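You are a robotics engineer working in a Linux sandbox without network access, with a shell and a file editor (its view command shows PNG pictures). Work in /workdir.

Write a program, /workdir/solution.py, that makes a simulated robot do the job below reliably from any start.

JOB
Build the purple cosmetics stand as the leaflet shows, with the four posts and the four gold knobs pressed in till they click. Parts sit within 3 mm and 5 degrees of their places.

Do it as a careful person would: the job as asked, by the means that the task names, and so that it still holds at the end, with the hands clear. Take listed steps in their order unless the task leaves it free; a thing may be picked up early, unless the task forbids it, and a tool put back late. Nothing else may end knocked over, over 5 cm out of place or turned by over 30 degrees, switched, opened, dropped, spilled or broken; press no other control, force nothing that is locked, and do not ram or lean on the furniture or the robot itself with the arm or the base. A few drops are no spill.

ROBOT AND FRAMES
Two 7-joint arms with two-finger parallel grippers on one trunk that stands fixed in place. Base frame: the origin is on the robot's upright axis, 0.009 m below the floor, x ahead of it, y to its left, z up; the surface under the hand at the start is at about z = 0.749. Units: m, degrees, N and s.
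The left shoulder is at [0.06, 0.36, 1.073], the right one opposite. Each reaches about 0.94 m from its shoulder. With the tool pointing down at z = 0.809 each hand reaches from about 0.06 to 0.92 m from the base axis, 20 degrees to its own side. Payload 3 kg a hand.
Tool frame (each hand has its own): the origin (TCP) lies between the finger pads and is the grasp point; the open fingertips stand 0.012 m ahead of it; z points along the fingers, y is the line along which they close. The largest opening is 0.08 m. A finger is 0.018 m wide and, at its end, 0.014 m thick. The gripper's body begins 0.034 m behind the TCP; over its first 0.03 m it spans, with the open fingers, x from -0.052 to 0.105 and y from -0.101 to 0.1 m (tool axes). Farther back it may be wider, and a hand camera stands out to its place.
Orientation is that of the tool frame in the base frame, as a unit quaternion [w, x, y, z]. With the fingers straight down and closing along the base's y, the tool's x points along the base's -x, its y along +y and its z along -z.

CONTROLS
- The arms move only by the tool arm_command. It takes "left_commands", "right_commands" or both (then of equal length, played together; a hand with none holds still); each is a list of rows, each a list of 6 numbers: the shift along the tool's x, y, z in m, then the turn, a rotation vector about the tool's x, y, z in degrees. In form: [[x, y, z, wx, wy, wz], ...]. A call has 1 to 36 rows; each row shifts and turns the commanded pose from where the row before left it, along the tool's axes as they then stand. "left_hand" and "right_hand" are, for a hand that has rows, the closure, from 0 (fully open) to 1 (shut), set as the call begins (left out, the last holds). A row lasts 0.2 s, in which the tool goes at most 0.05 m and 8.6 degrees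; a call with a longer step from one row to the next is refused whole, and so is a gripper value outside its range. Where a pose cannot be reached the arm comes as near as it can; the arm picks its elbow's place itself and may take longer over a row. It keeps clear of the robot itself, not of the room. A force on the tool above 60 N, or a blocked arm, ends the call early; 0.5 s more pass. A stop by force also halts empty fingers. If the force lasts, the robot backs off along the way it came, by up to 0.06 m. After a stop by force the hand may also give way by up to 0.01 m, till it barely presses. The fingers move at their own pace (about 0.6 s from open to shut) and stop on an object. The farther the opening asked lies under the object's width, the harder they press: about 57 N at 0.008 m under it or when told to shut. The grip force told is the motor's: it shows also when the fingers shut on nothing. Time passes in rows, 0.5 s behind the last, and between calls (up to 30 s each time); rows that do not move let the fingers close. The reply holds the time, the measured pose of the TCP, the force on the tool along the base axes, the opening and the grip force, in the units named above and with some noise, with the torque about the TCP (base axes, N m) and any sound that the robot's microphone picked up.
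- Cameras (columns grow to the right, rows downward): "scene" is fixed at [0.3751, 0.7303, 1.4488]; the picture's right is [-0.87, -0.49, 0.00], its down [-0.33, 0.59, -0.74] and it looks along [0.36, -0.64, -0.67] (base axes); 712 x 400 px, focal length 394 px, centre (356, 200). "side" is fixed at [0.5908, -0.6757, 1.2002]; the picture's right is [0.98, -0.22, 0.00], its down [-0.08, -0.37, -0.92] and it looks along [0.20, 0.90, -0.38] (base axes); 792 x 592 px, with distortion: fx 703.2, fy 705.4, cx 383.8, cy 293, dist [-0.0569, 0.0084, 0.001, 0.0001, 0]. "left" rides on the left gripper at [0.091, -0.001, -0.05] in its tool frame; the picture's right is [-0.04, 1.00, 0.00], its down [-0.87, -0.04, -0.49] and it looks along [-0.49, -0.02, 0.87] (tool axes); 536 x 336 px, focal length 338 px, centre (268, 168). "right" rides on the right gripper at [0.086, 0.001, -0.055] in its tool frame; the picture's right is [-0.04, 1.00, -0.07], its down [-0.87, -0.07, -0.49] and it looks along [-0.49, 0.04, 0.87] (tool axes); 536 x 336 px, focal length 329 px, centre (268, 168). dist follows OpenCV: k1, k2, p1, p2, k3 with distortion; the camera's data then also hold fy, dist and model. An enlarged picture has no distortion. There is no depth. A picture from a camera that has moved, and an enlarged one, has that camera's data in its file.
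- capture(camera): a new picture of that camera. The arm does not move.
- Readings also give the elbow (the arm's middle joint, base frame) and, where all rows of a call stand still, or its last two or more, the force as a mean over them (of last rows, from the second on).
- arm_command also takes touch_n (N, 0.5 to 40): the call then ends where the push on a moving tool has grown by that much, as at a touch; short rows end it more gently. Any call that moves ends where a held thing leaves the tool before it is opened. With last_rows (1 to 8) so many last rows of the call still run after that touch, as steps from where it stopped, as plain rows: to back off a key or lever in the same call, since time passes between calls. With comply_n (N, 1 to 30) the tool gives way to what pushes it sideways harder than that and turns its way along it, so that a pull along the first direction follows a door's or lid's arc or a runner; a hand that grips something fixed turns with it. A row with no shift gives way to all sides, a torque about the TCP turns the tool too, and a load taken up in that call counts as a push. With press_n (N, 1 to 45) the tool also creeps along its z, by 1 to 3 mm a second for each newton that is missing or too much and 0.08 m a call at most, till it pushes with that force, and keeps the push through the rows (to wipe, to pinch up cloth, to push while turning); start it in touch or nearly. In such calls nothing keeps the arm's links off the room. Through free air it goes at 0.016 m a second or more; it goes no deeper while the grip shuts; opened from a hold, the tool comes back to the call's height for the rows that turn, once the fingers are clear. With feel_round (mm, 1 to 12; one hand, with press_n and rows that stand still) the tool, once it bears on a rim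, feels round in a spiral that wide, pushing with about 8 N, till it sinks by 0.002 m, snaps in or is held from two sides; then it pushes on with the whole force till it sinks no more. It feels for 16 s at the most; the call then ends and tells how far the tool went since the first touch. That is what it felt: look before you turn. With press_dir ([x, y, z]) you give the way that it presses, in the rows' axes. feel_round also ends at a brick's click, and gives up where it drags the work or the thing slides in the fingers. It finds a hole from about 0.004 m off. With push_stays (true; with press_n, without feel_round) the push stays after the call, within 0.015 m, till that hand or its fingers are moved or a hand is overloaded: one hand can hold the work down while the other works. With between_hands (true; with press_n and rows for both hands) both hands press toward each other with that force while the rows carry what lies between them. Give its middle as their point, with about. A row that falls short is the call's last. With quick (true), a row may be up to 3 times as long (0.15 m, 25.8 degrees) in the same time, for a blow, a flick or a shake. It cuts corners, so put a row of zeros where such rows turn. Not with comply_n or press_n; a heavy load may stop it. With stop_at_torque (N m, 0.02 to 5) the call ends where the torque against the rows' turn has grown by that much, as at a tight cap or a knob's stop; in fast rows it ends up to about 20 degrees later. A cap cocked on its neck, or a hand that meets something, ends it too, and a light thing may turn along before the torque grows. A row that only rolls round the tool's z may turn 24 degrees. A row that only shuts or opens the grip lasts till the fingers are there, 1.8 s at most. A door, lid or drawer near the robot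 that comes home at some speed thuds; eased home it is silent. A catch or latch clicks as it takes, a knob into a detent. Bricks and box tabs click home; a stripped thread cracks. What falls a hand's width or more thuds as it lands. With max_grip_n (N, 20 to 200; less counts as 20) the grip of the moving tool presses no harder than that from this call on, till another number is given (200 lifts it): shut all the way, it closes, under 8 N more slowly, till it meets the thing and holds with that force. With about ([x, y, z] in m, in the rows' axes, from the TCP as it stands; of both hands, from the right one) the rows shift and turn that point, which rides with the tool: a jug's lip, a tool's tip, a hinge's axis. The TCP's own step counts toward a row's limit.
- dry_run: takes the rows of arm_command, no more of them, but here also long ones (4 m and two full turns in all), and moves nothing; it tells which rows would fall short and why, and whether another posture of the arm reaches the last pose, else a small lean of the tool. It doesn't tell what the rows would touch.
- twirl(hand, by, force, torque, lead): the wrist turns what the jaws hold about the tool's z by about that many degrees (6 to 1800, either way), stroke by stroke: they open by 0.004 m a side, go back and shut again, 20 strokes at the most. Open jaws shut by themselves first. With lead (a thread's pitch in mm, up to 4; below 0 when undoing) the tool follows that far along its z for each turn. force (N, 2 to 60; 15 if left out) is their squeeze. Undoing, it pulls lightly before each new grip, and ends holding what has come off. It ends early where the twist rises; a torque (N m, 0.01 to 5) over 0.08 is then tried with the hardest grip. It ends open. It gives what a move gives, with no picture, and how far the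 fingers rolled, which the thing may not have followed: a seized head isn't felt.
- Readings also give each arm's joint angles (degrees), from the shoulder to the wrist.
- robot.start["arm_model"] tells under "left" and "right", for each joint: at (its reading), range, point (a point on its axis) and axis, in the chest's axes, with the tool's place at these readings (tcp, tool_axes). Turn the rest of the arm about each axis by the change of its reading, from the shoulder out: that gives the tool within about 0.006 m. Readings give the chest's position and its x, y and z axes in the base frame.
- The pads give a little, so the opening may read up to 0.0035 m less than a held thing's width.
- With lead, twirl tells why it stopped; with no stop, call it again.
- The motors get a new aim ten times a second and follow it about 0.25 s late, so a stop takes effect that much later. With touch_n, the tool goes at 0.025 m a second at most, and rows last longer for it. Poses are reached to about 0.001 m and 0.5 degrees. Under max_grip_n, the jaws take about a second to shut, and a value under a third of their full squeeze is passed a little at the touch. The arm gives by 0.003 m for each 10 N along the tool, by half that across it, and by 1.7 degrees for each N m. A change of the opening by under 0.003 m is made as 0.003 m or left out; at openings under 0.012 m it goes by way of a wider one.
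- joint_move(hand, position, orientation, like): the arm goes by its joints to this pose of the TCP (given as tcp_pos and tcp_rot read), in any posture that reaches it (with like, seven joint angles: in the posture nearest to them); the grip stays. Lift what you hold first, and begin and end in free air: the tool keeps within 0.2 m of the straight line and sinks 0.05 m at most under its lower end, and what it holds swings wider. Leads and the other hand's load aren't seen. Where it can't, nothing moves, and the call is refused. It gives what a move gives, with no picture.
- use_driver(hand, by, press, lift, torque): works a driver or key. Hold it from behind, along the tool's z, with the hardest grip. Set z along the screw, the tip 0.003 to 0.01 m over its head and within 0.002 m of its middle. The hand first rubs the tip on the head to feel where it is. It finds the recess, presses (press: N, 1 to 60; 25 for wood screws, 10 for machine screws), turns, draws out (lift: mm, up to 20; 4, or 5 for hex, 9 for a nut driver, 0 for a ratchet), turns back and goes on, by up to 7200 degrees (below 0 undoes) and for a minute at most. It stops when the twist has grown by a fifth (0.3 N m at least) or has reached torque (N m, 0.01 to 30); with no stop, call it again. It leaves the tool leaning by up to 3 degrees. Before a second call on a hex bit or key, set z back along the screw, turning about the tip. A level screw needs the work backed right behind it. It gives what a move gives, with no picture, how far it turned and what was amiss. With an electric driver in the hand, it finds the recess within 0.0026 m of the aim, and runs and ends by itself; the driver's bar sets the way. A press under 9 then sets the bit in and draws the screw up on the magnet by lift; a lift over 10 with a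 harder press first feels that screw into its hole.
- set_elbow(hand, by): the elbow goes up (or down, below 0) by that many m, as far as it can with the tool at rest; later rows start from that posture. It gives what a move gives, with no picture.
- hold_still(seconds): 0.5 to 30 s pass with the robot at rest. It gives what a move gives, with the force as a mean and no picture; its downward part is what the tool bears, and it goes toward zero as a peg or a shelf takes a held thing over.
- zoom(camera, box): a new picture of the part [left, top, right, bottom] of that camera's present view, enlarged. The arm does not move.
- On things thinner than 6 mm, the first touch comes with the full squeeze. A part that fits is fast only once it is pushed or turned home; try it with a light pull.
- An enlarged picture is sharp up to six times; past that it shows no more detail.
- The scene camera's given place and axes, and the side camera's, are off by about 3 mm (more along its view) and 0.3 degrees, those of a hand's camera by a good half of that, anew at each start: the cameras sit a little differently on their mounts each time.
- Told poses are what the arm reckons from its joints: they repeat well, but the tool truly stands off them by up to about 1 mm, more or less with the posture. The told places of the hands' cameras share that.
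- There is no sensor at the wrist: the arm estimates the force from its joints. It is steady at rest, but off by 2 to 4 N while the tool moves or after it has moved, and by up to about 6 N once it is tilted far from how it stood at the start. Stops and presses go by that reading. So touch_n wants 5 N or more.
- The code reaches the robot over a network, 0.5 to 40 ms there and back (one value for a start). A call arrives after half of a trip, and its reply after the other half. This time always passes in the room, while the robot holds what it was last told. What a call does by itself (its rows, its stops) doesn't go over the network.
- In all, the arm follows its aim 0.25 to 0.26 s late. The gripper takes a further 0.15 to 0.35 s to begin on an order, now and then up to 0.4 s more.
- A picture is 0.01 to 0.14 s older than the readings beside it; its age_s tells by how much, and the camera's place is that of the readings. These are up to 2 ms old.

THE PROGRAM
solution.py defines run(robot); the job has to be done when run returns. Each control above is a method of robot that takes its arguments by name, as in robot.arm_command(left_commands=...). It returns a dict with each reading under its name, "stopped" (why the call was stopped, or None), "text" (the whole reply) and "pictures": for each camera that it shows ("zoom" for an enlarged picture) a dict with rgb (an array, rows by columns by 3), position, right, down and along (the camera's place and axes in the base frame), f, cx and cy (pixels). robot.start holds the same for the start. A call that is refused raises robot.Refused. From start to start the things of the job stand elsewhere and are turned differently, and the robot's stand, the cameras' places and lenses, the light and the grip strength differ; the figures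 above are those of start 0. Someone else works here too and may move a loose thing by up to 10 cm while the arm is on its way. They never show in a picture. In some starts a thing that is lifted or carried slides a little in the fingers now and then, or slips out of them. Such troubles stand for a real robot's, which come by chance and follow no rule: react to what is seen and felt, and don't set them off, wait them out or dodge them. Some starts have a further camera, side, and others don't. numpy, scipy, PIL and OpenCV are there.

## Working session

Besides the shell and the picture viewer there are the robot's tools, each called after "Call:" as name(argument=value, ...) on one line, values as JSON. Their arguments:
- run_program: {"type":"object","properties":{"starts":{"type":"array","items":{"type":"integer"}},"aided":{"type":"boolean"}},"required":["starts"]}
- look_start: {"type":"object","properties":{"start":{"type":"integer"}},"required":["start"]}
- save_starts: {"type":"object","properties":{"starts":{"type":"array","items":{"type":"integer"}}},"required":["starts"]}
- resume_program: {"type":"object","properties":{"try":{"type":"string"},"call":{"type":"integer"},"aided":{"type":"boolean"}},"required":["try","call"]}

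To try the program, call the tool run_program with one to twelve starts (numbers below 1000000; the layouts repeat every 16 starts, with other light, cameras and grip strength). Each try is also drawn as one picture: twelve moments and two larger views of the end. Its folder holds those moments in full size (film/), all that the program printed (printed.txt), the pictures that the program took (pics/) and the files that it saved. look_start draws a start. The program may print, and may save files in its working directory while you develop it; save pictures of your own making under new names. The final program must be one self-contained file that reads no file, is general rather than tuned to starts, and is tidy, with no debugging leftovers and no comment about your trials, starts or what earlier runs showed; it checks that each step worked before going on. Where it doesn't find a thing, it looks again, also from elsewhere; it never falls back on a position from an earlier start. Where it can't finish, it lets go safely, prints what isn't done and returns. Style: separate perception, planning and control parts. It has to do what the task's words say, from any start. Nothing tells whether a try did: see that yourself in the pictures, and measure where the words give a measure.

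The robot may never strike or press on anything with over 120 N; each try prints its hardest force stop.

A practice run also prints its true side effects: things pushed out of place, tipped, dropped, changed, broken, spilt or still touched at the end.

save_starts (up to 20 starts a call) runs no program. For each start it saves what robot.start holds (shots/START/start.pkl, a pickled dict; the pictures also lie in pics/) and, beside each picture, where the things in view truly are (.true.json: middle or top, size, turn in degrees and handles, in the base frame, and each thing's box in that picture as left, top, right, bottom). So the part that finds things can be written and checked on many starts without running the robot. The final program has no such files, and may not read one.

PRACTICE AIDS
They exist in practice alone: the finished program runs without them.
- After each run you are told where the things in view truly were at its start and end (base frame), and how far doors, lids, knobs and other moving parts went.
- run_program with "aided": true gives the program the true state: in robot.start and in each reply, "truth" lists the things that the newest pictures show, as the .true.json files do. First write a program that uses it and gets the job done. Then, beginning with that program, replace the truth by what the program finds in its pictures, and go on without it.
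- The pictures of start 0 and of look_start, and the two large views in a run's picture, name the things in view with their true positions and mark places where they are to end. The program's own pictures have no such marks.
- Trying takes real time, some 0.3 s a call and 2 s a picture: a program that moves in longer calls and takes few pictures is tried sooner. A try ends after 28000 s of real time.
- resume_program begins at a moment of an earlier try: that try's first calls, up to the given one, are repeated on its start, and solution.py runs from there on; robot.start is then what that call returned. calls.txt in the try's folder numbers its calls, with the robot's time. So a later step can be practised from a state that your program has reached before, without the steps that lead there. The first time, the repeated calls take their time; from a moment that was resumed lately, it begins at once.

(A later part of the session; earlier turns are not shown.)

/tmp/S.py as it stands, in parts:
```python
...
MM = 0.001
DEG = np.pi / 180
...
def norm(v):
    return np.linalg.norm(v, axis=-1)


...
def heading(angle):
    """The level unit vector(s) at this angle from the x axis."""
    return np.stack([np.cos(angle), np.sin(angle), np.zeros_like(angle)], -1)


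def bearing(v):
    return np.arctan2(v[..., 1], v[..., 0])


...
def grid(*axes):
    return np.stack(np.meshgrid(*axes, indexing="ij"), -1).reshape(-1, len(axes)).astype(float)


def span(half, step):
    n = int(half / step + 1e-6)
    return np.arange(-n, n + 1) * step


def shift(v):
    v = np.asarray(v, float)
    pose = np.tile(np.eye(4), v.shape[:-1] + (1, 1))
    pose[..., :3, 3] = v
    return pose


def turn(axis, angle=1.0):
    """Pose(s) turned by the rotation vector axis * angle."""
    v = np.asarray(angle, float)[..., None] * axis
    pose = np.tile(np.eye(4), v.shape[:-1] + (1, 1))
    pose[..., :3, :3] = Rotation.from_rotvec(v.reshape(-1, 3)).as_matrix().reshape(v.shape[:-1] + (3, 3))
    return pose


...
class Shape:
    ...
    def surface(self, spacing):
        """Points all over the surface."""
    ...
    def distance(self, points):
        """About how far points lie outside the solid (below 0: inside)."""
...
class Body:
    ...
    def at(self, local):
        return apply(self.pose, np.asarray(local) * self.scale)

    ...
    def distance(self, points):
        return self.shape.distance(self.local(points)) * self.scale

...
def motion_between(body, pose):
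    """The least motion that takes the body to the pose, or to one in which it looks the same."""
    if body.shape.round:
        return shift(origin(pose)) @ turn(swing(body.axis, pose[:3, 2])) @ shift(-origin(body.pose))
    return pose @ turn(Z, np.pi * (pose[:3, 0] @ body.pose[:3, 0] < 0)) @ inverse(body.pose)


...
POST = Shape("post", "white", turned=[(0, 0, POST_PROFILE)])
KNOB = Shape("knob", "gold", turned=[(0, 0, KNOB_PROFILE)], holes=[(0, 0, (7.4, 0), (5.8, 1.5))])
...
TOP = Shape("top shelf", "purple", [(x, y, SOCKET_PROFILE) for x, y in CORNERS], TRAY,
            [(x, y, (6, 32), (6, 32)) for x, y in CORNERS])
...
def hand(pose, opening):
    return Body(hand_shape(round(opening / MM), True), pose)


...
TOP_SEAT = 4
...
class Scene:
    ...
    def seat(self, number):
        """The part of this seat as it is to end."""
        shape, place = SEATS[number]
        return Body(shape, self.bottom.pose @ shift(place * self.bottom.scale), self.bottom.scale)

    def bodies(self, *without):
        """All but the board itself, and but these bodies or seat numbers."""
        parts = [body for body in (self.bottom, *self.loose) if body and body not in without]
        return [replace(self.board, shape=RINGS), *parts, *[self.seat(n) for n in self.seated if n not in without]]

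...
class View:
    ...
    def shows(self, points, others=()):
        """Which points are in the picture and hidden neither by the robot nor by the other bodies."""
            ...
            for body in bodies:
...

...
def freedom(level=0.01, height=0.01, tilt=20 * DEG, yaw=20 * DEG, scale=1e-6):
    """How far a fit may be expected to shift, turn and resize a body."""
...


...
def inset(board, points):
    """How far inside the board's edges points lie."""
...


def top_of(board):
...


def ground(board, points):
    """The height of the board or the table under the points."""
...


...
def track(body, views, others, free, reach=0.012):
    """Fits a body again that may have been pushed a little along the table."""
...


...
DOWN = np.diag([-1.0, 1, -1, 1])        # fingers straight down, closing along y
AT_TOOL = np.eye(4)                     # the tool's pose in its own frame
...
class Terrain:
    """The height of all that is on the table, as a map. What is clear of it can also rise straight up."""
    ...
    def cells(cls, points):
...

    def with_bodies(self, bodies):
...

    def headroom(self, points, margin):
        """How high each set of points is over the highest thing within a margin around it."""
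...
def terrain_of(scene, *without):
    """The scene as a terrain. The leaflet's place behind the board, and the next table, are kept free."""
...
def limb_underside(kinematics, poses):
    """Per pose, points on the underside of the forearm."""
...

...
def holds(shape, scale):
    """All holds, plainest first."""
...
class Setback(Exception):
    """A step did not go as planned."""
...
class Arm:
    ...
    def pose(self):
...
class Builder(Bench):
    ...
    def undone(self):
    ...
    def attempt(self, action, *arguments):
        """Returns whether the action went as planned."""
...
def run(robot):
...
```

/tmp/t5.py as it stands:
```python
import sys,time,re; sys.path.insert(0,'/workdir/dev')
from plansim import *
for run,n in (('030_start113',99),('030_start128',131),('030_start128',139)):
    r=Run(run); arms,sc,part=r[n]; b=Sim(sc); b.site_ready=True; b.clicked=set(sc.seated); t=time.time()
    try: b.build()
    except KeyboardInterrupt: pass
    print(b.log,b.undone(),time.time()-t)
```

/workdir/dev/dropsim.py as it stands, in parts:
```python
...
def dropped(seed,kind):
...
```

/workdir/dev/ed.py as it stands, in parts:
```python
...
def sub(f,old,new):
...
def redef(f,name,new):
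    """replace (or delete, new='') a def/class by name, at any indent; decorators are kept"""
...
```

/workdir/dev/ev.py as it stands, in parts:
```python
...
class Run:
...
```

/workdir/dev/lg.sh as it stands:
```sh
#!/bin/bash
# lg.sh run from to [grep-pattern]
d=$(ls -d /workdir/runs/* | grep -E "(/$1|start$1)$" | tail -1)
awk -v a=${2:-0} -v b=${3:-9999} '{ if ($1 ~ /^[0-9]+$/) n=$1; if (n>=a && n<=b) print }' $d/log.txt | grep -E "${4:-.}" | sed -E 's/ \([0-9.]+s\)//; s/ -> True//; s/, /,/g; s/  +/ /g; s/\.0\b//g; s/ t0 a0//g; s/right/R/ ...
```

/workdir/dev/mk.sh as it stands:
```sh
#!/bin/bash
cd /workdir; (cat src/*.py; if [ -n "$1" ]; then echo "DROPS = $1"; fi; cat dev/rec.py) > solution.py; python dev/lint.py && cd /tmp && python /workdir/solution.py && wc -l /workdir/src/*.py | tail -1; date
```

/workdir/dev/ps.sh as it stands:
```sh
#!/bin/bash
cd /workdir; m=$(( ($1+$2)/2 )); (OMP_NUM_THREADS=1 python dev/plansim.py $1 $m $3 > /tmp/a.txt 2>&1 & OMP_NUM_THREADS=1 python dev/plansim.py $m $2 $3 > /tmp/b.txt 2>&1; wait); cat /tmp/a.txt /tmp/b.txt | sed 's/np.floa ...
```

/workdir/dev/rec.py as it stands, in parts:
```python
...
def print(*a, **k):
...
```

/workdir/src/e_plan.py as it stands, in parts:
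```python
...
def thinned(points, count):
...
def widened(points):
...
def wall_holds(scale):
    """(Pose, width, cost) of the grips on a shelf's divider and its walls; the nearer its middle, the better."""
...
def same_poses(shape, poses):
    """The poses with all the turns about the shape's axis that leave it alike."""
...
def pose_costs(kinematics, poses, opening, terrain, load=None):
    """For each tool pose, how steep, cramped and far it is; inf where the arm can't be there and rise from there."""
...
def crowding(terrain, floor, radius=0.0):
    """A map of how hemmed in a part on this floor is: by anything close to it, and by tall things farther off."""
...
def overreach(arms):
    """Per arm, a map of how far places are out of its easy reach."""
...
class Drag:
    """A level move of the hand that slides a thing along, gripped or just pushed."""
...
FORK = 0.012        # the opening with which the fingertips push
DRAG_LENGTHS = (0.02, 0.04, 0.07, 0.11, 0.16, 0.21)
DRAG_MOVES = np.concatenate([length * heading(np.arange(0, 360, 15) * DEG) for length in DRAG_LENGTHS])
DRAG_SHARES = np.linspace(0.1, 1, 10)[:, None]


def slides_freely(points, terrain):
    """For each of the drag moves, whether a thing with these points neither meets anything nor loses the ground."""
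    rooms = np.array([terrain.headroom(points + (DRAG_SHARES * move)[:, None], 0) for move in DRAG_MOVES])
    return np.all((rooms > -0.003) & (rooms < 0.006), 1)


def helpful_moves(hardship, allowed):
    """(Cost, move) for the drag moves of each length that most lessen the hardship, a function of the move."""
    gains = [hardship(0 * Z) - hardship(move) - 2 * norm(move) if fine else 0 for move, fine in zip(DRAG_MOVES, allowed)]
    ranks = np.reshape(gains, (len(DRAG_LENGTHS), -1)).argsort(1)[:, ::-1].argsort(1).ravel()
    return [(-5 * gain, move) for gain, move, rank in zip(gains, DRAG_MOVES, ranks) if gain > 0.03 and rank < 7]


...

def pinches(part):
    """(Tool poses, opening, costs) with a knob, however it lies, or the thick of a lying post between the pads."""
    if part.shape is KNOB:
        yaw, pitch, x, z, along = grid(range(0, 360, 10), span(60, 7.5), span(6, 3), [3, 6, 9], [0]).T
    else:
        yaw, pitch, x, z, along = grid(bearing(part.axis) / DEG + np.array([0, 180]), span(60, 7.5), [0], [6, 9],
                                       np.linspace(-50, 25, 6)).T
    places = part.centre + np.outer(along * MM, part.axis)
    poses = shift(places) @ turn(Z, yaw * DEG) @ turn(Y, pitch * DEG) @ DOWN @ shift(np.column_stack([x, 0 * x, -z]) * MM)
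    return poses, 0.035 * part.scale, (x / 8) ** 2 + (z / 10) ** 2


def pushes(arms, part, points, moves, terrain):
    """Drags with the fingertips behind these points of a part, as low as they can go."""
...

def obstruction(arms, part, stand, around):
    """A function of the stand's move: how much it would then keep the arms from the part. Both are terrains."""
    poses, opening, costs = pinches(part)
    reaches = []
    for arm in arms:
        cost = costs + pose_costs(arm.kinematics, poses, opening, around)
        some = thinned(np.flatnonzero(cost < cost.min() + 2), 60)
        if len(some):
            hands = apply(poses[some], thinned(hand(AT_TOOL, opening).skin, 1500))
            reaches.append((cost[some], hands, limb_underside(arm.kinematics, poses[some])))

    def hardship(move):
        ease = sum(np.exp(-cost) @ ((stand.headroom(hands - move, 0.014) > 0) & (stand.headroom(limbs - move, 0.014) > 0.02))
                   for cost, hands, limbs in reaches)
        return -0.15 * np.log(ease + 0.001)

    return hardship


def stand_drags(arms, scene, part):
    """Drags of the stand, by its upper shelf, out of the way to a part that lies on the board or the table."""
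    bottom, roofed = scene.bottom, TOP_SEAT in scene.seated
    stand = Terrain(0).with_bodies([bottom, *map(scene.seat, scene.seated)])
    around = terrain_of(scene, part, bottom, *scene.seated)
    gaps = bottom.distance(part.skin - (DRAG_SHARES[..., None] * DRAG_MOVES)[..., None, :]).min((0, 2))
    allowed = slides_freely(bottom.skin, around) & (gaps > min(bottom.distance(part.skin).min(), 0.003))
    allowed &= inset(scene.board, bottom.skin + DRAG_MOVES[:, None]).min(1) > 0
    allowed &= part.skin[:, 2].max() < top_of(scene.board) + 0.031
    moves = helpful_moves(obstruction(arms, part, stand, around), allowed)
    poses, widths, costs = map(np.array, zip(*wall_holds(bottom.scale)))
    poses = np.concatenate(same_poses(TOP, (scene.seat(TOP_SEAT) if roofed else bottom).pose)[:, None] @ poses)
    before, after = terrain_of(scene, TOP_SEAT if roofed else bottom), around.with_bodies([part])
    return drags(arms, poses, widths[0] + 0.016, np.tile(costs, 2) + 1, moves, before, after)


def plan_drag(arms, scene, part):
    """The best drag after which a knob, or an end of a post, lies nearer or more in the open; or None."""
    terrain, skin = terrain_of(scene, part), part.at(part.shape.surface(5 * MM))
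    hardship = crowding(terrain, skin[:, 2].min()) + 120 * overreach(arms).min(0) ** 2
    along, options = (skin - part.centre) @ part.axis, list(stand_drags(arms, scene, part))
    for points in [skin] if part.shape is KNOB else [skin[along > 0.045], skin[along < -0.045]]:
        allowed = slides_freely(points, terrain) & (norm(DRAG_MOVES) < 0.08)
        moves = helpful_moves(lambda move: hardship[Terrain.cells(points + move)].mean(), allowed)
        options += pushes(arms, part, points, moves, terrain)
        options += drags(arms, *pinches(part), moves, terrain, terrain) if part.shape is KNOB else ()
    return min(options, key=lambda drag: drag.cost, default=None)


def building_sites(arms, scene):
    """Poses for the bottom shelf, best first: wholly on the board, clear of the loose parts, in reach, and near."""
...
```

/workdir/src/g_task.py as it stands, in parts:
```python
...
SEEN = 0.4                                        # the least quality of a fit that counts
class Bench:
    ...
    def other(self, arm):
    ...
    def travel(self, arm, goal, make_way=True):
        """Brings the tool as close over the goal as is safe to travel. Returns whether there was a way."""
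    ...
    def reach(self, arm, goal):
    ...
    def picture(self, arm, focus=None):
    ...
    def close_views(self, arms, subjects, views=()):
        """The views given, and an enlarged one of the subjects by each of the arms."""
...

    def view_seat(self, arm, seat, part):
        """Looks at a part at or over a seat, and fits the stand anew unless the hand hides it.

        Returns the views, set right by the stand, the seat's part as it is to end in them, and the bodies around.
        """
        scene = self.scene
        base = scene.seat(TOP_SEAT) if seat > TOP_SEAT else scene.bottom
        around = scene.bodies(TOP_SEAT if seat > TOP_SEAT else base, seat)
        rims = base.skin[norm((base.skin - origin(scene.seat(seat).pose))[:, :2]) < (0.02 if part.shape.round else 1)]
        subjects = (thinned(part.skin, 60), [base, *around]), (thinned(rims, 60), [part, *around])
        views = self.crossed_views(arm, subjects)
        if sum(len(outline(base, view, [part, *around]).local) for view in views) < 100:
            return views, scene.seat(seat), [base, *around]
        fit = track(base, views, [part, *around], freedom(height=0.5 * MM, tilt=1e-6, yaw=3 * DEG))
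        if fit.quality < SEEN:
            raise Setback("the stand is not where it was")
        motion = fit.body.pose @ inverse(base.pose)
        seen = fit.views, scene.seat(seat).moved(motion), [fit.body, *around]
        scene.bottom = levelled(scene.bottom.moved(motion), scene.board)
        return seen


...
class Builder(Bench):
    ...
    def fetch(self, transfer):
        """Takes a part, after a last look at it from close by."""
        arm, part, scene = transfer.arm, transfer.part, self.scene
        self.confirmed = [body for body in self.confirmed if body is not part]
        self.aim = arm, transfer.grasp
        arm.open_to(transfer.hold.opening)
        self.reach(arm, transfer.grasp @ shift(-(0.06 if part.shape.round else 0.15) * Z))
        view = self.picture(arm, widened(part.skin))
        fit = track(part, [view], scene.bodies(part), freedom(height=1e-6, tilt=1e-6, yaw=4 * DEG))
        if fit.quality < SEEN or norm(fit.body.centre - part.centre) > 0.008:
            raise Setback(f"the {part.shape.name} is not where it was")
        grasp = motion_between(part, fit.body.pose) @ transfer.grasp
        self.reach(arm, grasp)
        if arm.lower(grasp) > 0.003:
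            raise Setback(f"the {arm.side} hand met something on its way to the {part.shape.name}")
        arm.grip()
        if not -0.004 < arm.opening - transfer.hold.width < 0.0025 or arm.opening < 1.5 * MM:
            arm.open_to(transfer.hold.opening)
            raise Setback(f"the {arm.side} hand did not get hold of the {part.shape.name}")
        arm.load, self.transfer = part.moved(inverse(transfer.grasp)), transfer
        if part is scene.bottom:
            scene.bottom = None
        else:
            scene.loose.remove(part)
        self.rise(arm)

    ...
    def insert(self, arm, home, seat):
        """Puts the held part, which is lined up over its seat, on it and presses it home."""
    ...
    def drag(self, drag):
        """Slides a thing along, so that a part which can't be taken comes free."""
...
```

```bash
cd /workdir && cat > /tmp/e.py <<'E'
import sys; sys.path.insert(0,'/workdir/dev')
from ed import *
sub('e_plan.py','''DRAG_LENGTHS = (0.02, 0.04, 0.07, 0.11, 0.16, 0.21)
DRAG_MOVES = np.concatenate([length * heading(np.arange(0, 360, 15) * DEG) for length in DRAG_LENGTHS])
''','')
redef('e_plan.py','slides_freely','''
def free_moves(points, lengths, board, terrain):
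    """The level moves of these lengths in which a thing with these points meets nothing and keeps to the ground."""
    ways = heading(bearing(board.pose[:3, 0]) + np.arange(0, 360, 15) * DEG)
    moves = np.concatenate([length * ways for length in lengths])
    rooms = np.array([terrain.headroom(points + (DRAG_SHARES * move)[:, None], 0) for move in moves])
    return moves[np.all((rooms > -0.003) & (rooms < 0.006), 1)]
''')
redef('e_plan.py','helpful_moves','''
def helpful_moves(moves, hardship):
    """(Cost, move) for the moves that lessen the hardship, which is a function of the move."""
    gains = [hardship(0 * Z) - hardship(move) - 2 * norm(move) for move in moves]
    return [(-5 * gain, move) for gain, move in zip(gains, moves) if gain > 0.03]
''')
redef('e_plan.py','drags','''
def cheapest_drags(options, shares, terrain, count):
    """The best few of one hand's drags, with the cost of its being at these shares of the way added."""
    if not options:
        return []
    poses = np.concatenate([shift(shares * drag.move) @ drag.start for drag in options])
    costs = pose_costs(options[0].arm.kinematics, poses, options[0].opening, terrain).reshape(len(options), -1).max(1)
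    options = [replace(drag, cost=drag.cost + cost / 4) for drag, cost in zip(options, costs) if np.isfinite(cost)]
    return sorted(options, key=lambda drag: drag.cost)[:count]


def drags(arms, poses, opening, costs, moves, before, after):
    """Each arm's best drag by one of the moves from one of the tool poses. before, after: the terrains."""
    for arm in arms if moves else ():
        first = costs + pose_costs(arm.kinematics, poses, opening, before)
        options = [Drag(cost + first[k] / 2, arm, opening, poses[k], move)
                   for k in np.argsort(first)[:30] if np.isfinite(first[k]) for cost, move in moves]
        yield from cheapest_drags(cheapest_drags(options, DRAG_SHARES[-1:], after, 20), DRAG_SHARES, after, 1)
''')
redef('e_plan.py','pinches','''
def pinches(part):
    """(Tool poses, opening, costs) with a knob, however it lies, or the thick of a lying post between the pads."""
    if part.shape is KNOB:
        yaws, sideways, lengthways = range(0, 360, 10), span(6, 3), [0]
    else:
        yaws, sideways, lengthways = bearing(part.axis) / DEG + np.array([0, 180]), [0], range(-50, 26, 15)
    yaw, pitch, x, z, along = grid(yaws, span(60, 7.5), sideways, [3, 6, 9], lengthways).T
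    centred = shift(part.centre + np.outer(along * MM, part.axis)) @ turn(Z, yaw * DEG) @ turn(Y, pitch * DEG) @ DOWN
    return centred @ shift(np.column_stack([x, 0 * x, -z]) * MM), 0.035 * part.scale, (x / 8) ** 2 + (z / 10) ** 2
''')
redef('e_plan.py','obstruction','''
def obstruction(arms, part, stand, around):
    """A function of the stand's move: how much it would then keep the arms from the part. stand, around: terrains."""
    poses, opening, costs = pinches(part)
    crowded, reaches = crowding(stand, part.skin[:, 2].min()), []
    for arm in arms:
        cost = costs + pose_costs(arm.kinematics, poses, opening, around)
        for k in thinned(np.flatnonzero(cost < cost.min() + 2), 60):
            forearm = limb_underside(arm.kinematics, poses[k, None])[0] - 0.02 * Z
            reaches.append((cost[k], np.vstack([thinned(hand(poses[k], opening).skin, 1500), forearm])))

    def hardship(move):
        ease = sum(np.exp(-cost) for cost, points in reaches if stand.headroom(points - move, 0.014) > 0)
        return 0.4 * crowded[Terrain.cells(part.skin - move)].mean() - 0.15 * np.log(ease + 0.001)

    return hardship
''')
redef('e_plan.py','stand_drags','''
def stand_drags(arms, scene, part):
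    """Drags of the stand, by its upper shelf, out of the way to a part that lies on the board or the table."""
    bottom, roofed = scene.bottom, TOP_SEAT in scene.seated
    stand = Terrain(0).with_bodies([bottom, *map(scene.seat, scene.seated)])
    around = terrain_of(scene, part, bottom, *scene.seated)
    least_gap = min(bottom.distance(part.skin).min(), 0.003)
    moves = [move for move in free_moves(bottom.skin, np.arange(0.02, 0.21, 0.02), scene.board, around)
             if inset(scene.board, bottom.skin + move).min() > -0.004
             and bottom.distance(part.skin - (DRAG_SHARES * move)[:, None]).min() > least_gap]
    moves = helpful_moves(moves, obstruction(arms, part, stand, around))
    poses, widths, costs = map(np.array, zip(*wall_holds(bottom.scale)))
    poses = np.concatenate(same_poses(TOP, (scene.seat(TOP_SEAT) if roofed else bottom).pose)[:, None] @ poses)
    before, after = terrain_of(scene, TOP_SEAT if roofed else bottom), around.with_bodies([part])
    return drags(arms, poses, widths[0] + 0.016, np.tile(costs, 2) + 1, moves, before, after)
''')
redef('e_plan.py','plan_drag','''
def plan_drag(arms, scene, part):
    """The best drag after which a knob, or an end of a post, lies nearer or more in the open; or None."""
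    terrain, skin = terrain_of(scene, part), part.at(part.shape.surface(5 * MM))
    hardship = crowding(terrain, skin[:, 2].min()) + 120 * overreach(arms).min(0) ** 2
    options = list(stand_drags(arms, scene, part)) if skin[:, 2].max() < top_of(scene.board) + 0.031 else []
    along = (skin - part.centre) @ part.axis
    for points in [skin] if part.shape is KNOB else [skin[along > 0.045], skin[along < -0.045]]:
        moves = helpful_moves(free_moves(points, (0.02, 0.04, 0.07), scene.board, terrain),
                              lambda move: hardship[Terrain.cells(points + move)].mean())
        options += pushes(arms, part, points, moves, terrain)
        options += drags(arms, *pinches(part), moves, terrain, terrain) if part.shape is KNOB else ()
    return min(options, key=lambda drag: drag.cost, default=None)
''')
sub('e_plan.py','''    gains = [hardship(0 * Z) - hardship(move) - 2 * norm(move) for move in moves]
''','''    gains = hardship(0 * Z) - np.array([hardship(move) + 2 * norm(move) for move in moves])
''')
sub('g_task.py','''        self.reach(arm, transfer.grasp @ shift(-(0.06 if part.shape.round else 0.15) * Z))
        view = self.picture(arm, widened(part.skin))
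        fit = track(part, [view], scene.bodies(part), freedom(height=1e-6, tilt=1e-6, yaw=4 * DEG))
        if fit.quality < SEEN or norm(fit.body.centre - part.centre) > 0.008:
            raise Setback(f"the {part.shape.name} is not where it was")
        grasp = motion_between(part, fit.body.pose) @ transfer.grasp
''','''        if not self.travel(arm, transfer.grasp @ shift(-(0.06 if part.shape.round else 0.15) * Z)):
            self.reach(arm, transfer.grasp)
        grasp = motion_between(part, self.look_again(arm, part).pose) @ transfer.grasp
''')
sub('g_task.py','''    def view_seat(self, arm, seat, part):''','''    def look_again(self, arm, part):
        """A loose part as this arm sees it from where it is, or from elsewhere if it is hidden from there."""
        others, views = self.scene.bodies(part), [self.picture(arm, widened(part.skin))]
        if views[0].shows(part.skin, others).mean() < 0.4:
            views = self.close_views([self.other(arm), arm], [(thinned(part.skin, 60), others)])
        fit = track(part, views, others, freedom(height=1e-6, tilt=1e-6, yaw=4 * DEG))
        if fit.quality < SEEN or norm(fit.body.centre - part.centre) > 0.008:
            raise Setback(f"the {part.shape.name} is not where it was")
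        return fit.body

    def view_seat(self, arm, seat, part):''')
E
python /tmp/e.py; dev/mk.sh; python /tmp/t5.py; cat > /tmp/t9.py <<'E'
import sys,time,re; sys.path.insert(0,'/workdir/dev')
from ev import *
for d in sorted(glob.glob('/workdir/runs/0[23][6790]_*')):
    if not os.path.exists(d+'/events.pkl') or '020_' in d: continue
    r=Run(os.path.basename(d)); o=[]
    for n,(name,a,k) in enumerate(r.events):
        if name=='track' and len(a[1])==1:
            p,v,oth=r[n][:3]; s=v[0].shows(p.skin,oth).mean()
            if s<.7: o.append('%s#%d:%.2f'%(p.shape.name[0],n,s))
    print(d[-14:],*o)
E
python /tmp/t9.py
```

```text
  2336 total
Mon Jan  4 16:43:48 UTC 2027
['nudgeK/l37/70mm', 'Rk*:7.6/l15', 'Rk:1.9/l60'] [] 41.94303750991821
['nudgeS/l0/140mm', 'Lk:0.7/l30'] [] 9.873690605163574
['Lk:4.6/l15'] [] 4.434567928314209
uns/026_start2
uns/026_start4
uns/026_start5
uns/026_start6
uns/026_start7
uns/026_start8
ns/027_start10
ns/027_start11
ns/027_start13
ns/027_start14
ns/027_start15
uns/027_start7
uns/027_start9
ns/029_start10
ns/029_start11
ns/029_start12 p#31:0.34 k#82:0.33
uns/029_start3
uns/029_start6
s/030_start113
s/030_start121
s/030_start124
s/030_start128
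s/030_start129
```

```bash
cd /workdir && cat > /tmp/pr.py <<'E'
import sys; sys.path.insert(0,'/workdir/dev')
from dropsim import *
import cProfile,pstats
b,p=dropped(4,'k')
def f():
    for _ in range(6):
        if b.undone(): b.attempt(b.step)
cProfile.run('f()','/tmp/prof'); print(b.log); pstats.Stats('/tmp/prof').sort_stats('cumtime').print_stats(28)
print(len(holds(KNOB,1.0)),len(holds(POST,1.0)),len(hand(AT_TOOL,.04).skin))
E
OMP_NUM_THREADS=1 python /tmp/pr.py | cut -c1-130
```

```text
['Rk*:6.2/l23', 'Rk:1.7/l30']
Mon Jan  4 16:49:21 2027    /tmp/prof

         26038426 function calls (26037170 primitive calls) in 41.761 seconds

   Ordered by: cumulative time
   List reduced from 367 to 28 due to restriction <28>

   ncalls  tottime  percall  cumtime  percall filename:lineno(function)
        1    0.000    0.000   41.771   41.771 {built-in method builtins.exec}
        1    0.000    0.000   41.771   41.771 <string>:1(<module>)
        1    0.000    0.000   41.771   41.771 /tmp/pr.py:5(f)
        5    0.000    0.000   41.771    8.354 /workdir/dev/plansim.py:46(attempt)
        5    0.000    0.000   41.771    8.354 /tmp/S.py:2253(step)
        2    0.000    0.000   40.825   20.412 /tmp/S.py:2218(fetch_next)
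    10497    0.192    0.000   38.448    0.004 /tmp/S.py:1310(placings)
    10497    0.291    0.000   37.654    0.004 /tmp/S.py:1278(pose_costs)
        1    0.008    0.008   33.904   33.904 /tmp/S.py:1409(plan_relay)
    10208    0.015    0.000   21.155    0.002 /tmp/S.py:1318(best_placing)
     4230    1.190    0.000   17.875    0.004 /tmp/S.py:1032(solve)
    11131    0.106    0.000   14.791    0.001 /tmp/S.py:1281(<lambda>)
      727    0.014    0.000   11.437    0.016 /tmp/S.py:1288(hemmed_in)
        4    0.026    0.007   10.759    2.690 /tmp/S.py:1343(plan_transfer)
    33329    2.388    0.000   10.753    0.000 /tmp/S.py:1023(forward)
     1899    0.033    0.000   10.146    0.005 /tmp/S.py:1049(strain)
    14559    4.388    0.000   10.008    0.001 /tmp/S.py:1110(headroom)
     2331    0.085    0.000    8.836    0.004 /tmp/S.py:1059(limb)
     1166    0.018    0.000    7.743    0.007 /tmp/S.py:1283(awkward)
     1610    0.006    0.000    7.696    0.005 /tmp/S.py:1136(limb_room)
    35807    7.424    0.000    7.489    0.000 /tmp/S.py:105(apply)
     1610    0.542    0.000    6.951    0.004 /tmp/S.py:1129(limb_underside)
      883    0.016    0.000    6.344    0.007 /tmp/S.py:1141(lift_needed)
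    14767    0.032    0.000    5.056    0.000 /tmp/S.py:1098(cells)
    44301    2.968    0.000    5.024    0.000 /tmp/S.py:1100(<genexpr>)
   250487    2.361    0.000    4.338    0.000 /tmp/S.py:69(turn)
   233303    1.070    0.000    3.495    0.000 /tmp/S.py:87(about)
      703    0.008    0.000    3.093    0.004 /tmp/S.py:1293(crossed)


1068 716 3504
```

```bash
cd /workdir && export OMP_NUM_THREADS=1 && (python dev/dropsim.py 0 60 k > /tmp/dk.txt 2>&1 & (python dev/dropsim.py 0 50 p; python dev/dropsim.py 0 24 t) > /tmp/dp.txt 2>&1; wait)
```

```text
Still running in the background as job /tmp/bash_jobs.1000/c1112eaa1a8c (pid 8263).
```

```bash
cut -c1-220 /tmp/dk.txt; cut -c1-220 /tmp/dp.txt
```

```text
0 k ok 18s t90 gap7 board[3, -134] r0.56 nudgeS/l0/120mm Lk:2.1/l45
1 k ok 54s t90 gap68 board[-141, 28] r0.68 Lk*:6.1/l23 Lk:1.6/l30
2 k ok 14s t90 gap73 board[-92, -177] r0.64 nudgeK/l8/70mm Lk:2.3/l30
3 k ok 17s t90 gap17 board[-95, 67] r0.84 nudgeS/l0/100mm nudgeS/l0/60mm Rk:3.2/l45
4 k ok 34s t90 gap156 board[290, -167] r0.54 Rk*:6.2/l23 Rk:1.7/l30
5 k ok 5s t90 gap267 board[352, -247] r0.43 Rk:4.7/l30
6 k ok 11s t90 gap1 board[108, 33] r0.71 nudgeS/l0/160mm Rk:1.8/l30
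7 k ok 88s t150 gap43 board[178, -176] r0.59 Rk*:13.2/l15 Rk*:5.5/l15 Rk:1.6/l30
8 k ok 1s t0 gap63 board[107, -228] r0.57 Lk:0.3/l15
9 k ok 40s t90 gap0 board[72, 132] r0.83 nudgeS/l0/160mm Rk*:6.4/l15 Rk:1.7/l45
10 k ok 43s t90 gap219 board[287, 58] r0.73 nudgeK/l0/40mm Rk*:7.0/l0 Rk:2.4/l45
11 k ok 11s t90 gap19 board[-72, -4] r0.77 nudgeS/l0/60mm Lk:2.5/l45
12 k ok 42s t151 gap88 board[168, 54] r0.78 Rk*:11.6/l7 Rk:1.7/l30
13 k ok 9s t0 gap155 board[6, 132] r0.89 nudgeS/l0/120mm Lk:3.3/l45
14 k ok 65s t180 gap5 board[-104, -42] r0.75 nudgeS/l8/80mm Rk*:7.3/l30 Lk:1.7/l30
15 k ok 57s t90 gap0 board[-43, 64] r0.77 nudgeS/l8/60mm Lk*:7.0/l15 Rk:1.9/l45
16 k ok 61s t90 gap49 board[112, 108] r0.77 nudgeS/l0/80mm Rk*:6.2/l0 Lk:2.0/l45
17 k ok 61s t151 gap56 board[-114, -164] r0.64 Lk*:6.9/l53 Lk:1.9/l30
18 k ok 44s t90 gap88 board[167, 50] r0.76 Rk*:7.4/l0 Rk:1.8/l30
19 k ok 13s t90 gap0 board[143, -52] r0.69 nudgeS/l0/140mm Rk:2.7/l30
20 k ok 47s t90 gap92 board[202, -19] r0.62 Rk*:6.8/l8 Rk:1.9/l30
21 k ok 11s t0 gap7 board[-60, -4] r0.76 nudgeS/l0/100mm Lk:0.2/l0
22 k ok 71s t180 gap52 board[186, 54] r0.67 nudgeP/l30/73mm Rk*:8.6/l30 Rk:2.1/l45
23 k ok 47s t180 gap164 board[295, -97] r0.56 Rk*:9.3/l30 Lk:2.8/l45
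24 k ok 9s t0 gap0 board[12, 117] r0.84 nudgeS/l0/160mm Rk:2.8/l30
25 k ok 13s t90 gap216 board[216, -181] r0.43 nudgeK/l23/40mm Rk:3.4/l45
26 k ok 14s t90 gap21 board[120, -90] r0.56 nudgeS/l0/120mm Lk:4.0/l30
27 k ok 3s t90 gap259 board[364, -88] r0.55 Rk:3.0/l45
28 k ok 67s t90 gap101 board[92, 88] r0.87 nudgeS/l0/180mm Rk*:6.8/l38 Rk:1.6/l30
29 k ok 71s t150 gap12 board[-81, -177] r0.61 nudgeS/l8/120mm nudgeK/l15/40mm Lk*:5.8/l16 Lk:1.7/l30
30 k ok 2s t0 gap39 board[-81, 92] r0.82 Lk:2.8/l45
31 k FAIL 14s t90 gap0 board[-62, -17] r0.72 nudgeS/l0/20mm <no hand can take a knob as it lies>
32 k ok 52s t90 gap81 board[225, -89] r0.60 Rk*:6.4/l15 Rk:2.2/l45
0 p ok 42s t90 gap1 board[-83, -82] r0.65 nudgeS/l0/40mm Lp*:6.8/l8 Rp:1.5/l45
1 p ok 3s t90 gap1 board[15, -142] r0.58 Rp:1.4/l60
2 p ok 55s t90 gap38 board[118, -194] r0.53 Rp*:10.4/l30 Rp:1.4/l60
3 p ok 50s t90 gap66 board[84, 109] r0.80 Rp*:8.6/l0 Rp:1.5/l60
4 p ok 44s t90 gap41 board[234, -119] r0.59 Rp*:7.1/l15 Rp:1.7/l30
5 p ok 63s t90 gap35 board[-5, -189] r0.57 nudgeP/l23/73mm Rp*:8.5/l30 Lp:1.2/l45
6 p FAIL 5s t90 gap1 board[47, 105] r0.80 nudgeS/l0/40mm nudgeP/l0/23mm <no hand can take a post as it lies>
7 p ok 51s t90 gap11 board[-33, 64] r0.80 Lp*:10.4/l0 Lp:1.1/l45
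8 p ok 49s t90 gap0 board[37, 39] r0.76 Lp*:8.4/l0 Lp:1.5/l60
9 p ok 35s t90 gap32 board[-121, -49] r0.74 Rp*:5.9/l8 Rp:1.4/l60
10 p ok 60s t90 gap1 board[53, 88] r0.80 nudgeS/l0/100mm Rp*:6.8/l15 Lp:1.4/l60
11 p ok 2s t90 gap106 board[-40, -297] r0.54 Lp:2.1/l45
12 p ok 58s t90 gap25 board[-24, -219] r0.51 Rp*:7.4/l15 Rp:1.9/l30
13 p ok 48s t90 gap19 board[105, -190] r0.60 Rp*:9.9/l0 Rp:1.9/l45
14 p ok 1s t90 gap23 board[179, 53] r0.74 Rp:3.8/l30
15 p ok 60s t90 gap0 board[-112, -132] r0.56 Lp*:6.9/l0 Rp:1.7/l45
16 p ok 58s t90 gap101 board[126, -188] r0.48 Lp*:8.2/l8 Rp:1.6/l45
17 p ok 44s t90 gap18 board[9, 96] r0.80 Rp*:7.7/l15 Rp:1.7/l60
18 p ok 57s t90 gap1 board[103, 6] r0.73 Rp*:8.4/l8 Rp:1.5/l45
19 p ok 60s t90 gap34 board[103, -182] r0.60 nudgeP/l23/73mm Lp*:7.3/l30 Rp:1.8/l30
20 p ok 3s t90 gap54 board[4, -261] r0.50 Lp:3.8/l30
21 p ok 50s t90 gap125 board[280, -205] r0.49 Rp*:7.1/l15 Rp:1.7/l30
22 p ok 60s t90 gap26 board[146, 114] r0.74 nudgeS/l0/100mm nudgeP/l30/23mm Rp*:8.5/l8 Lp:1.5/l60
23 p ok 53s t90 gap0 board[54, 23] r0.74 Rp*:9.4/l15 Rp:1.8/l30
24 p ok 37s t90 gap24 board[125, 97] r0.78 Rp*:10.2/l15 Rp:1.4/l60
25 p ok 56s t90 gap38 board[-169, 0] r0.76 Rp*:5.7/l15 Rp:2.0/l60
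26 p ok 50s t90 gap0 board[-143, 21] r0.76 Lp*:8.3/l8 Rp:1.8/l45
27 p ok 3s t90 gap26 board[-55, 32] r0.74 Lp:5.1/l30
```

```bash
cd /workdir; W=170 dev/lg.sh 030_start121 0 9999 'press|snap|insert|refine|PRINT|F \[[^]]*,[3-9][0-9]\.' | head -150
```

```text
 33 92.5 #1 refine Fit(q0.76 n[397,444,341,292,414,280,326,285,333,304,260,357] bottom shelf@[620.6,-102.2,775.8] t0.1 a175.5) off [ 0.7 0.2 -4. ] scale 1.0391
 120 292.5 insert R P[577.8,-15,904.2] l0.3 y78.1 3
 125 299.2 press R 50 0.9022
 129 303.7 . arm_command R [0.5783,-0.0146,0.9044] F [-1.52,-1.18,24.32] w 0.0112 48 {'heard': 'snap'}
 134 307.7 #27 refine Fit(q0.88 n[216,182] post@[577.9,-14.5,853.4] t0.1 a22.2) off [-0.1 0.1 1. ] scale 1.0315
 134 307.7 press_home 3
 139 315.3 press R 50 0.9356
 152 327.7 #29 refine Fit(q0.88 n[212,182] post@[578,-14.4,853.3] t0.1 a16.7) off [-0.1 0. 0.9] scale 1.0315
 152 327.7 press_home 3
 158 335.8 press R 55 0.9356
 172 349.4 #31 refine Fit(q0.86 n[212,182] post@[578,-14.3,853.3] t0.1 a17.8) off [-0.1 0.2 0.9] scale 1.0315
 192 378.4 insert R P[763.9,-145.7,903.6] l0.1 y62.9 1
 197 385.4 press R 50 0.9016
 201 389.8 . arm_command R [0.7646,-0.1453,0.9038] F [-1.79,-1.88,20.09] w 0.0112 47.5 {'heard': 'snap'}
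 206 393.8 #39 refine Fit(q0.82 n[223,169] post@[763.5,-146.2,853.3] t0.1 a-23.1) off [-0. -0.4 0.9] scale 1.0315
 206 393.8 press_home 1
 213 403.4 press R 50 0.9356
 229 419.4 #41 refine Fit(q0.83 n[218,168] post@[763.8,-146,853.3] t0.1 a-25.2) off [-0.1 -0.4 0.9] scale 1.0315
 229 419.4 press_home 1
 236 428.6 press R 50 0.9356
 251 443.4 #43 refine Fit(q0.82 n[215,168] post@[763.7,-145.9,853.3] t0.1 a-11.5) off [ 0. -0.3 0.9] scale 1.0315
 251 443.4 press_home 1
 258 452.6 press R 50 0.9356
 273 467.5 #45 refine Fit(q0.84 n[220,168] post@[764,-146.3,853.3] t0.1 a-43.9) off [-0.1 -0.4 1. ] scale 1.0315
 273 467.5 press_home 1
 278 474.7 press R 55 0.9356
 295 491.8 #47 refine Fit(q0.83 n[220,168] post@[764.1,-146.1,853.4] t0.1 a-25.7) off [-0. -0.4 1. ] scale 1.0315
 295 491.8 press_home 1
 299 498.3 press R 55 0.9356
 315 514.3 #49 refine Fit(q0.84 n[220,168] post@[764.3,-145.8,853.3] t0.1 a-42.5) off [-0. -0.4 1. ] scale 1.0315
 334 543.5 insert R P[570.2,-131.1,903.5] l0.1 y71 0
 339 550.6 press R 50 0.9015
 343 555 . arm_command R [0.5704,-0.1309,0.9037] F [-3.82,-2.19,26.99] w 0.0112 48.3 {'heard': 'snap'}
 348 559.4 #57 refine Fit(q0.90 n[222,173] post@[569.4,-131.4,853.2] t0.1 a-52) off [-0.2 -0.4 0.7] scale 1.0315
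 368 599 insert R P[773.6,-29.9,904.2] l15.5 y55.8 2
 373 606 press R 50 0.9022
 378 611.6 . arm_command R [0.774,-0.0299,0.9047] F [-0.46,0.05,21.5] w 0.0112 48.2 {'heard': 'snap'}
 383 615.8 #65 refine Fit(q0.89 n[229,183] post@[772.6,-29.8,853.5] t0.1 a14.4) off [0.1 0.2 1.2] scale 1.0315
 383 615.8 press_home 2
 390 625.5 press R 50 0.9375
 406 641.4 #67 refine Fit(q0.89 n[236,181] post@[773.2,-29.9,853.5] t0.1 a23.8) off [0.2 0.3 1.2] scale 1.0315
 406 641.4 press_home 2
 413 650.5 press R 50 0.9375
 429 666.5 #69 refine Fit(q0.90 n[238,181] post@[773.5,-29.8,853.5] t0.1 a32.3) off [-0. 0. 1.1] scale 1.0315
 429 666.5 press_home 2
 436 675.8 press R 55 0.9375
 454 694 #71 refine Fit(q0.90 n[238,181] post@[773.5,-30,853.6] t0.1 a10.9) off [0.1 0.2 1.2] scale 1.0315
 454 694 press_home 2
 461 703 press R 55 0.9375
 478 720.1 #73 refine Fit(q0.90 n[237,180] post@[773.9,-29.9,853.5] t0.2 a11.2) off [-0. 0. 1.1] scale 1.0315
 501 762.5 insert L P[671.8,-78,908.1] l0.1 y-94.8 4
 506 771.3 press L 4 0.9021
 513 778.4 #81 refine Fit(q0.72 n[118,190] top shelf@[671.3,-78.5,903] t0.1 a175.2) off [0.1 0.2 1.1] scale 1.0315
 549 843.6 insert R P[764.6,-145.2,935.7] l15.2 y62.5 6
 551 847.6 press R 50 0.9337
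 552 848.7 . arm_command R [0.7649,-0.1455,0.936] F [-3.01,-1.98,7.08] w 0.0216 45.9 {'heard': 'snap'}
 558 854.9 #89 refine Fit(q0.74 n[180,160] knob@[764.6,-144.9,931.6] t0.2 a-26.5) off [-0. -0.3 0.3] scale 1.0315
 586 904.3 insert R P[774.9,-28.7,936.2] l15 y62.5 7
 591 911 press R 50 0.9342
 594 914.3 . arm_command R [0.775,-0.029,0.9363] F [-3.86,-2.17,15.02] w 0.0218 45.6 {'heard': 'snap'}
 600 920.5 #97 refine Fit(q0.74 n[172,155] knob@[774.8,-28.6,931.5] t0.1 a-9.9) off [-0.2 -0.3 0.5] scale 1.0315
 611 939.8 PRINT Setback: the R hand did not get hold of the knob.
 656 1034.7 insert R P[570.5,-128.1,935.7] l14.7 y70.1 5
 664 1044.3 press R 50 0.9337
 665 1045.5 . arm_command R [0.5705,-0.1282,0.9359] F [-2.51,-2.25,9.84] w 0.0218 45.9 {'heard': 'snap'}
 670 1048.8 #111 refine Fit(q0.81 n[213,155] knob@[569.9,-128.3,931.8] t0.1 a74.5) off [ 0. -0.4 0.7] scale 1.0315
 695 1099.8 insert R P[580.4,-12.9,935.1] l0.5 y78 8
 700 1106.1 press R 50 0.9331
 701 1107.2 . arm_command R [0.5802,-0.0125,0.9358] F [-3.73,-2.1,9.51] w 0.0216 46.5 {'heard': 'snap'}
 706 1111 #119 refine Fit(q0.78 n[176,169] knob@[579.6,-12,931.5] t0.2 a72.9) off [-0.2 -0.4 0.5] scale 1.0315
 709 1123.8 PRINT The stand is built.
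```

```bash
cd /workdir; ps aux | grep -E 'dropsim|ps.sh|python' | grep -v grep | head; wc -l src/*.py; tail -5 /tmp/dk.txt /tmp/dp.txt; ls; ls -d */ | head -50
```

```text
   346 src/a_geometry.py
   270 src/b_fit.py
   355 src/c_find.py
   202 src/d_motion.py
   427 src/e_plan.py
   201 src/f_control.py
   535 src/g_task.py
  2336 total
bak
dev
pics
runs
shots
solution.py
src
start0
bak/
dev/
pics/
runs/
shots/
src/
start0/tail: option used in invalid context -- 5
```

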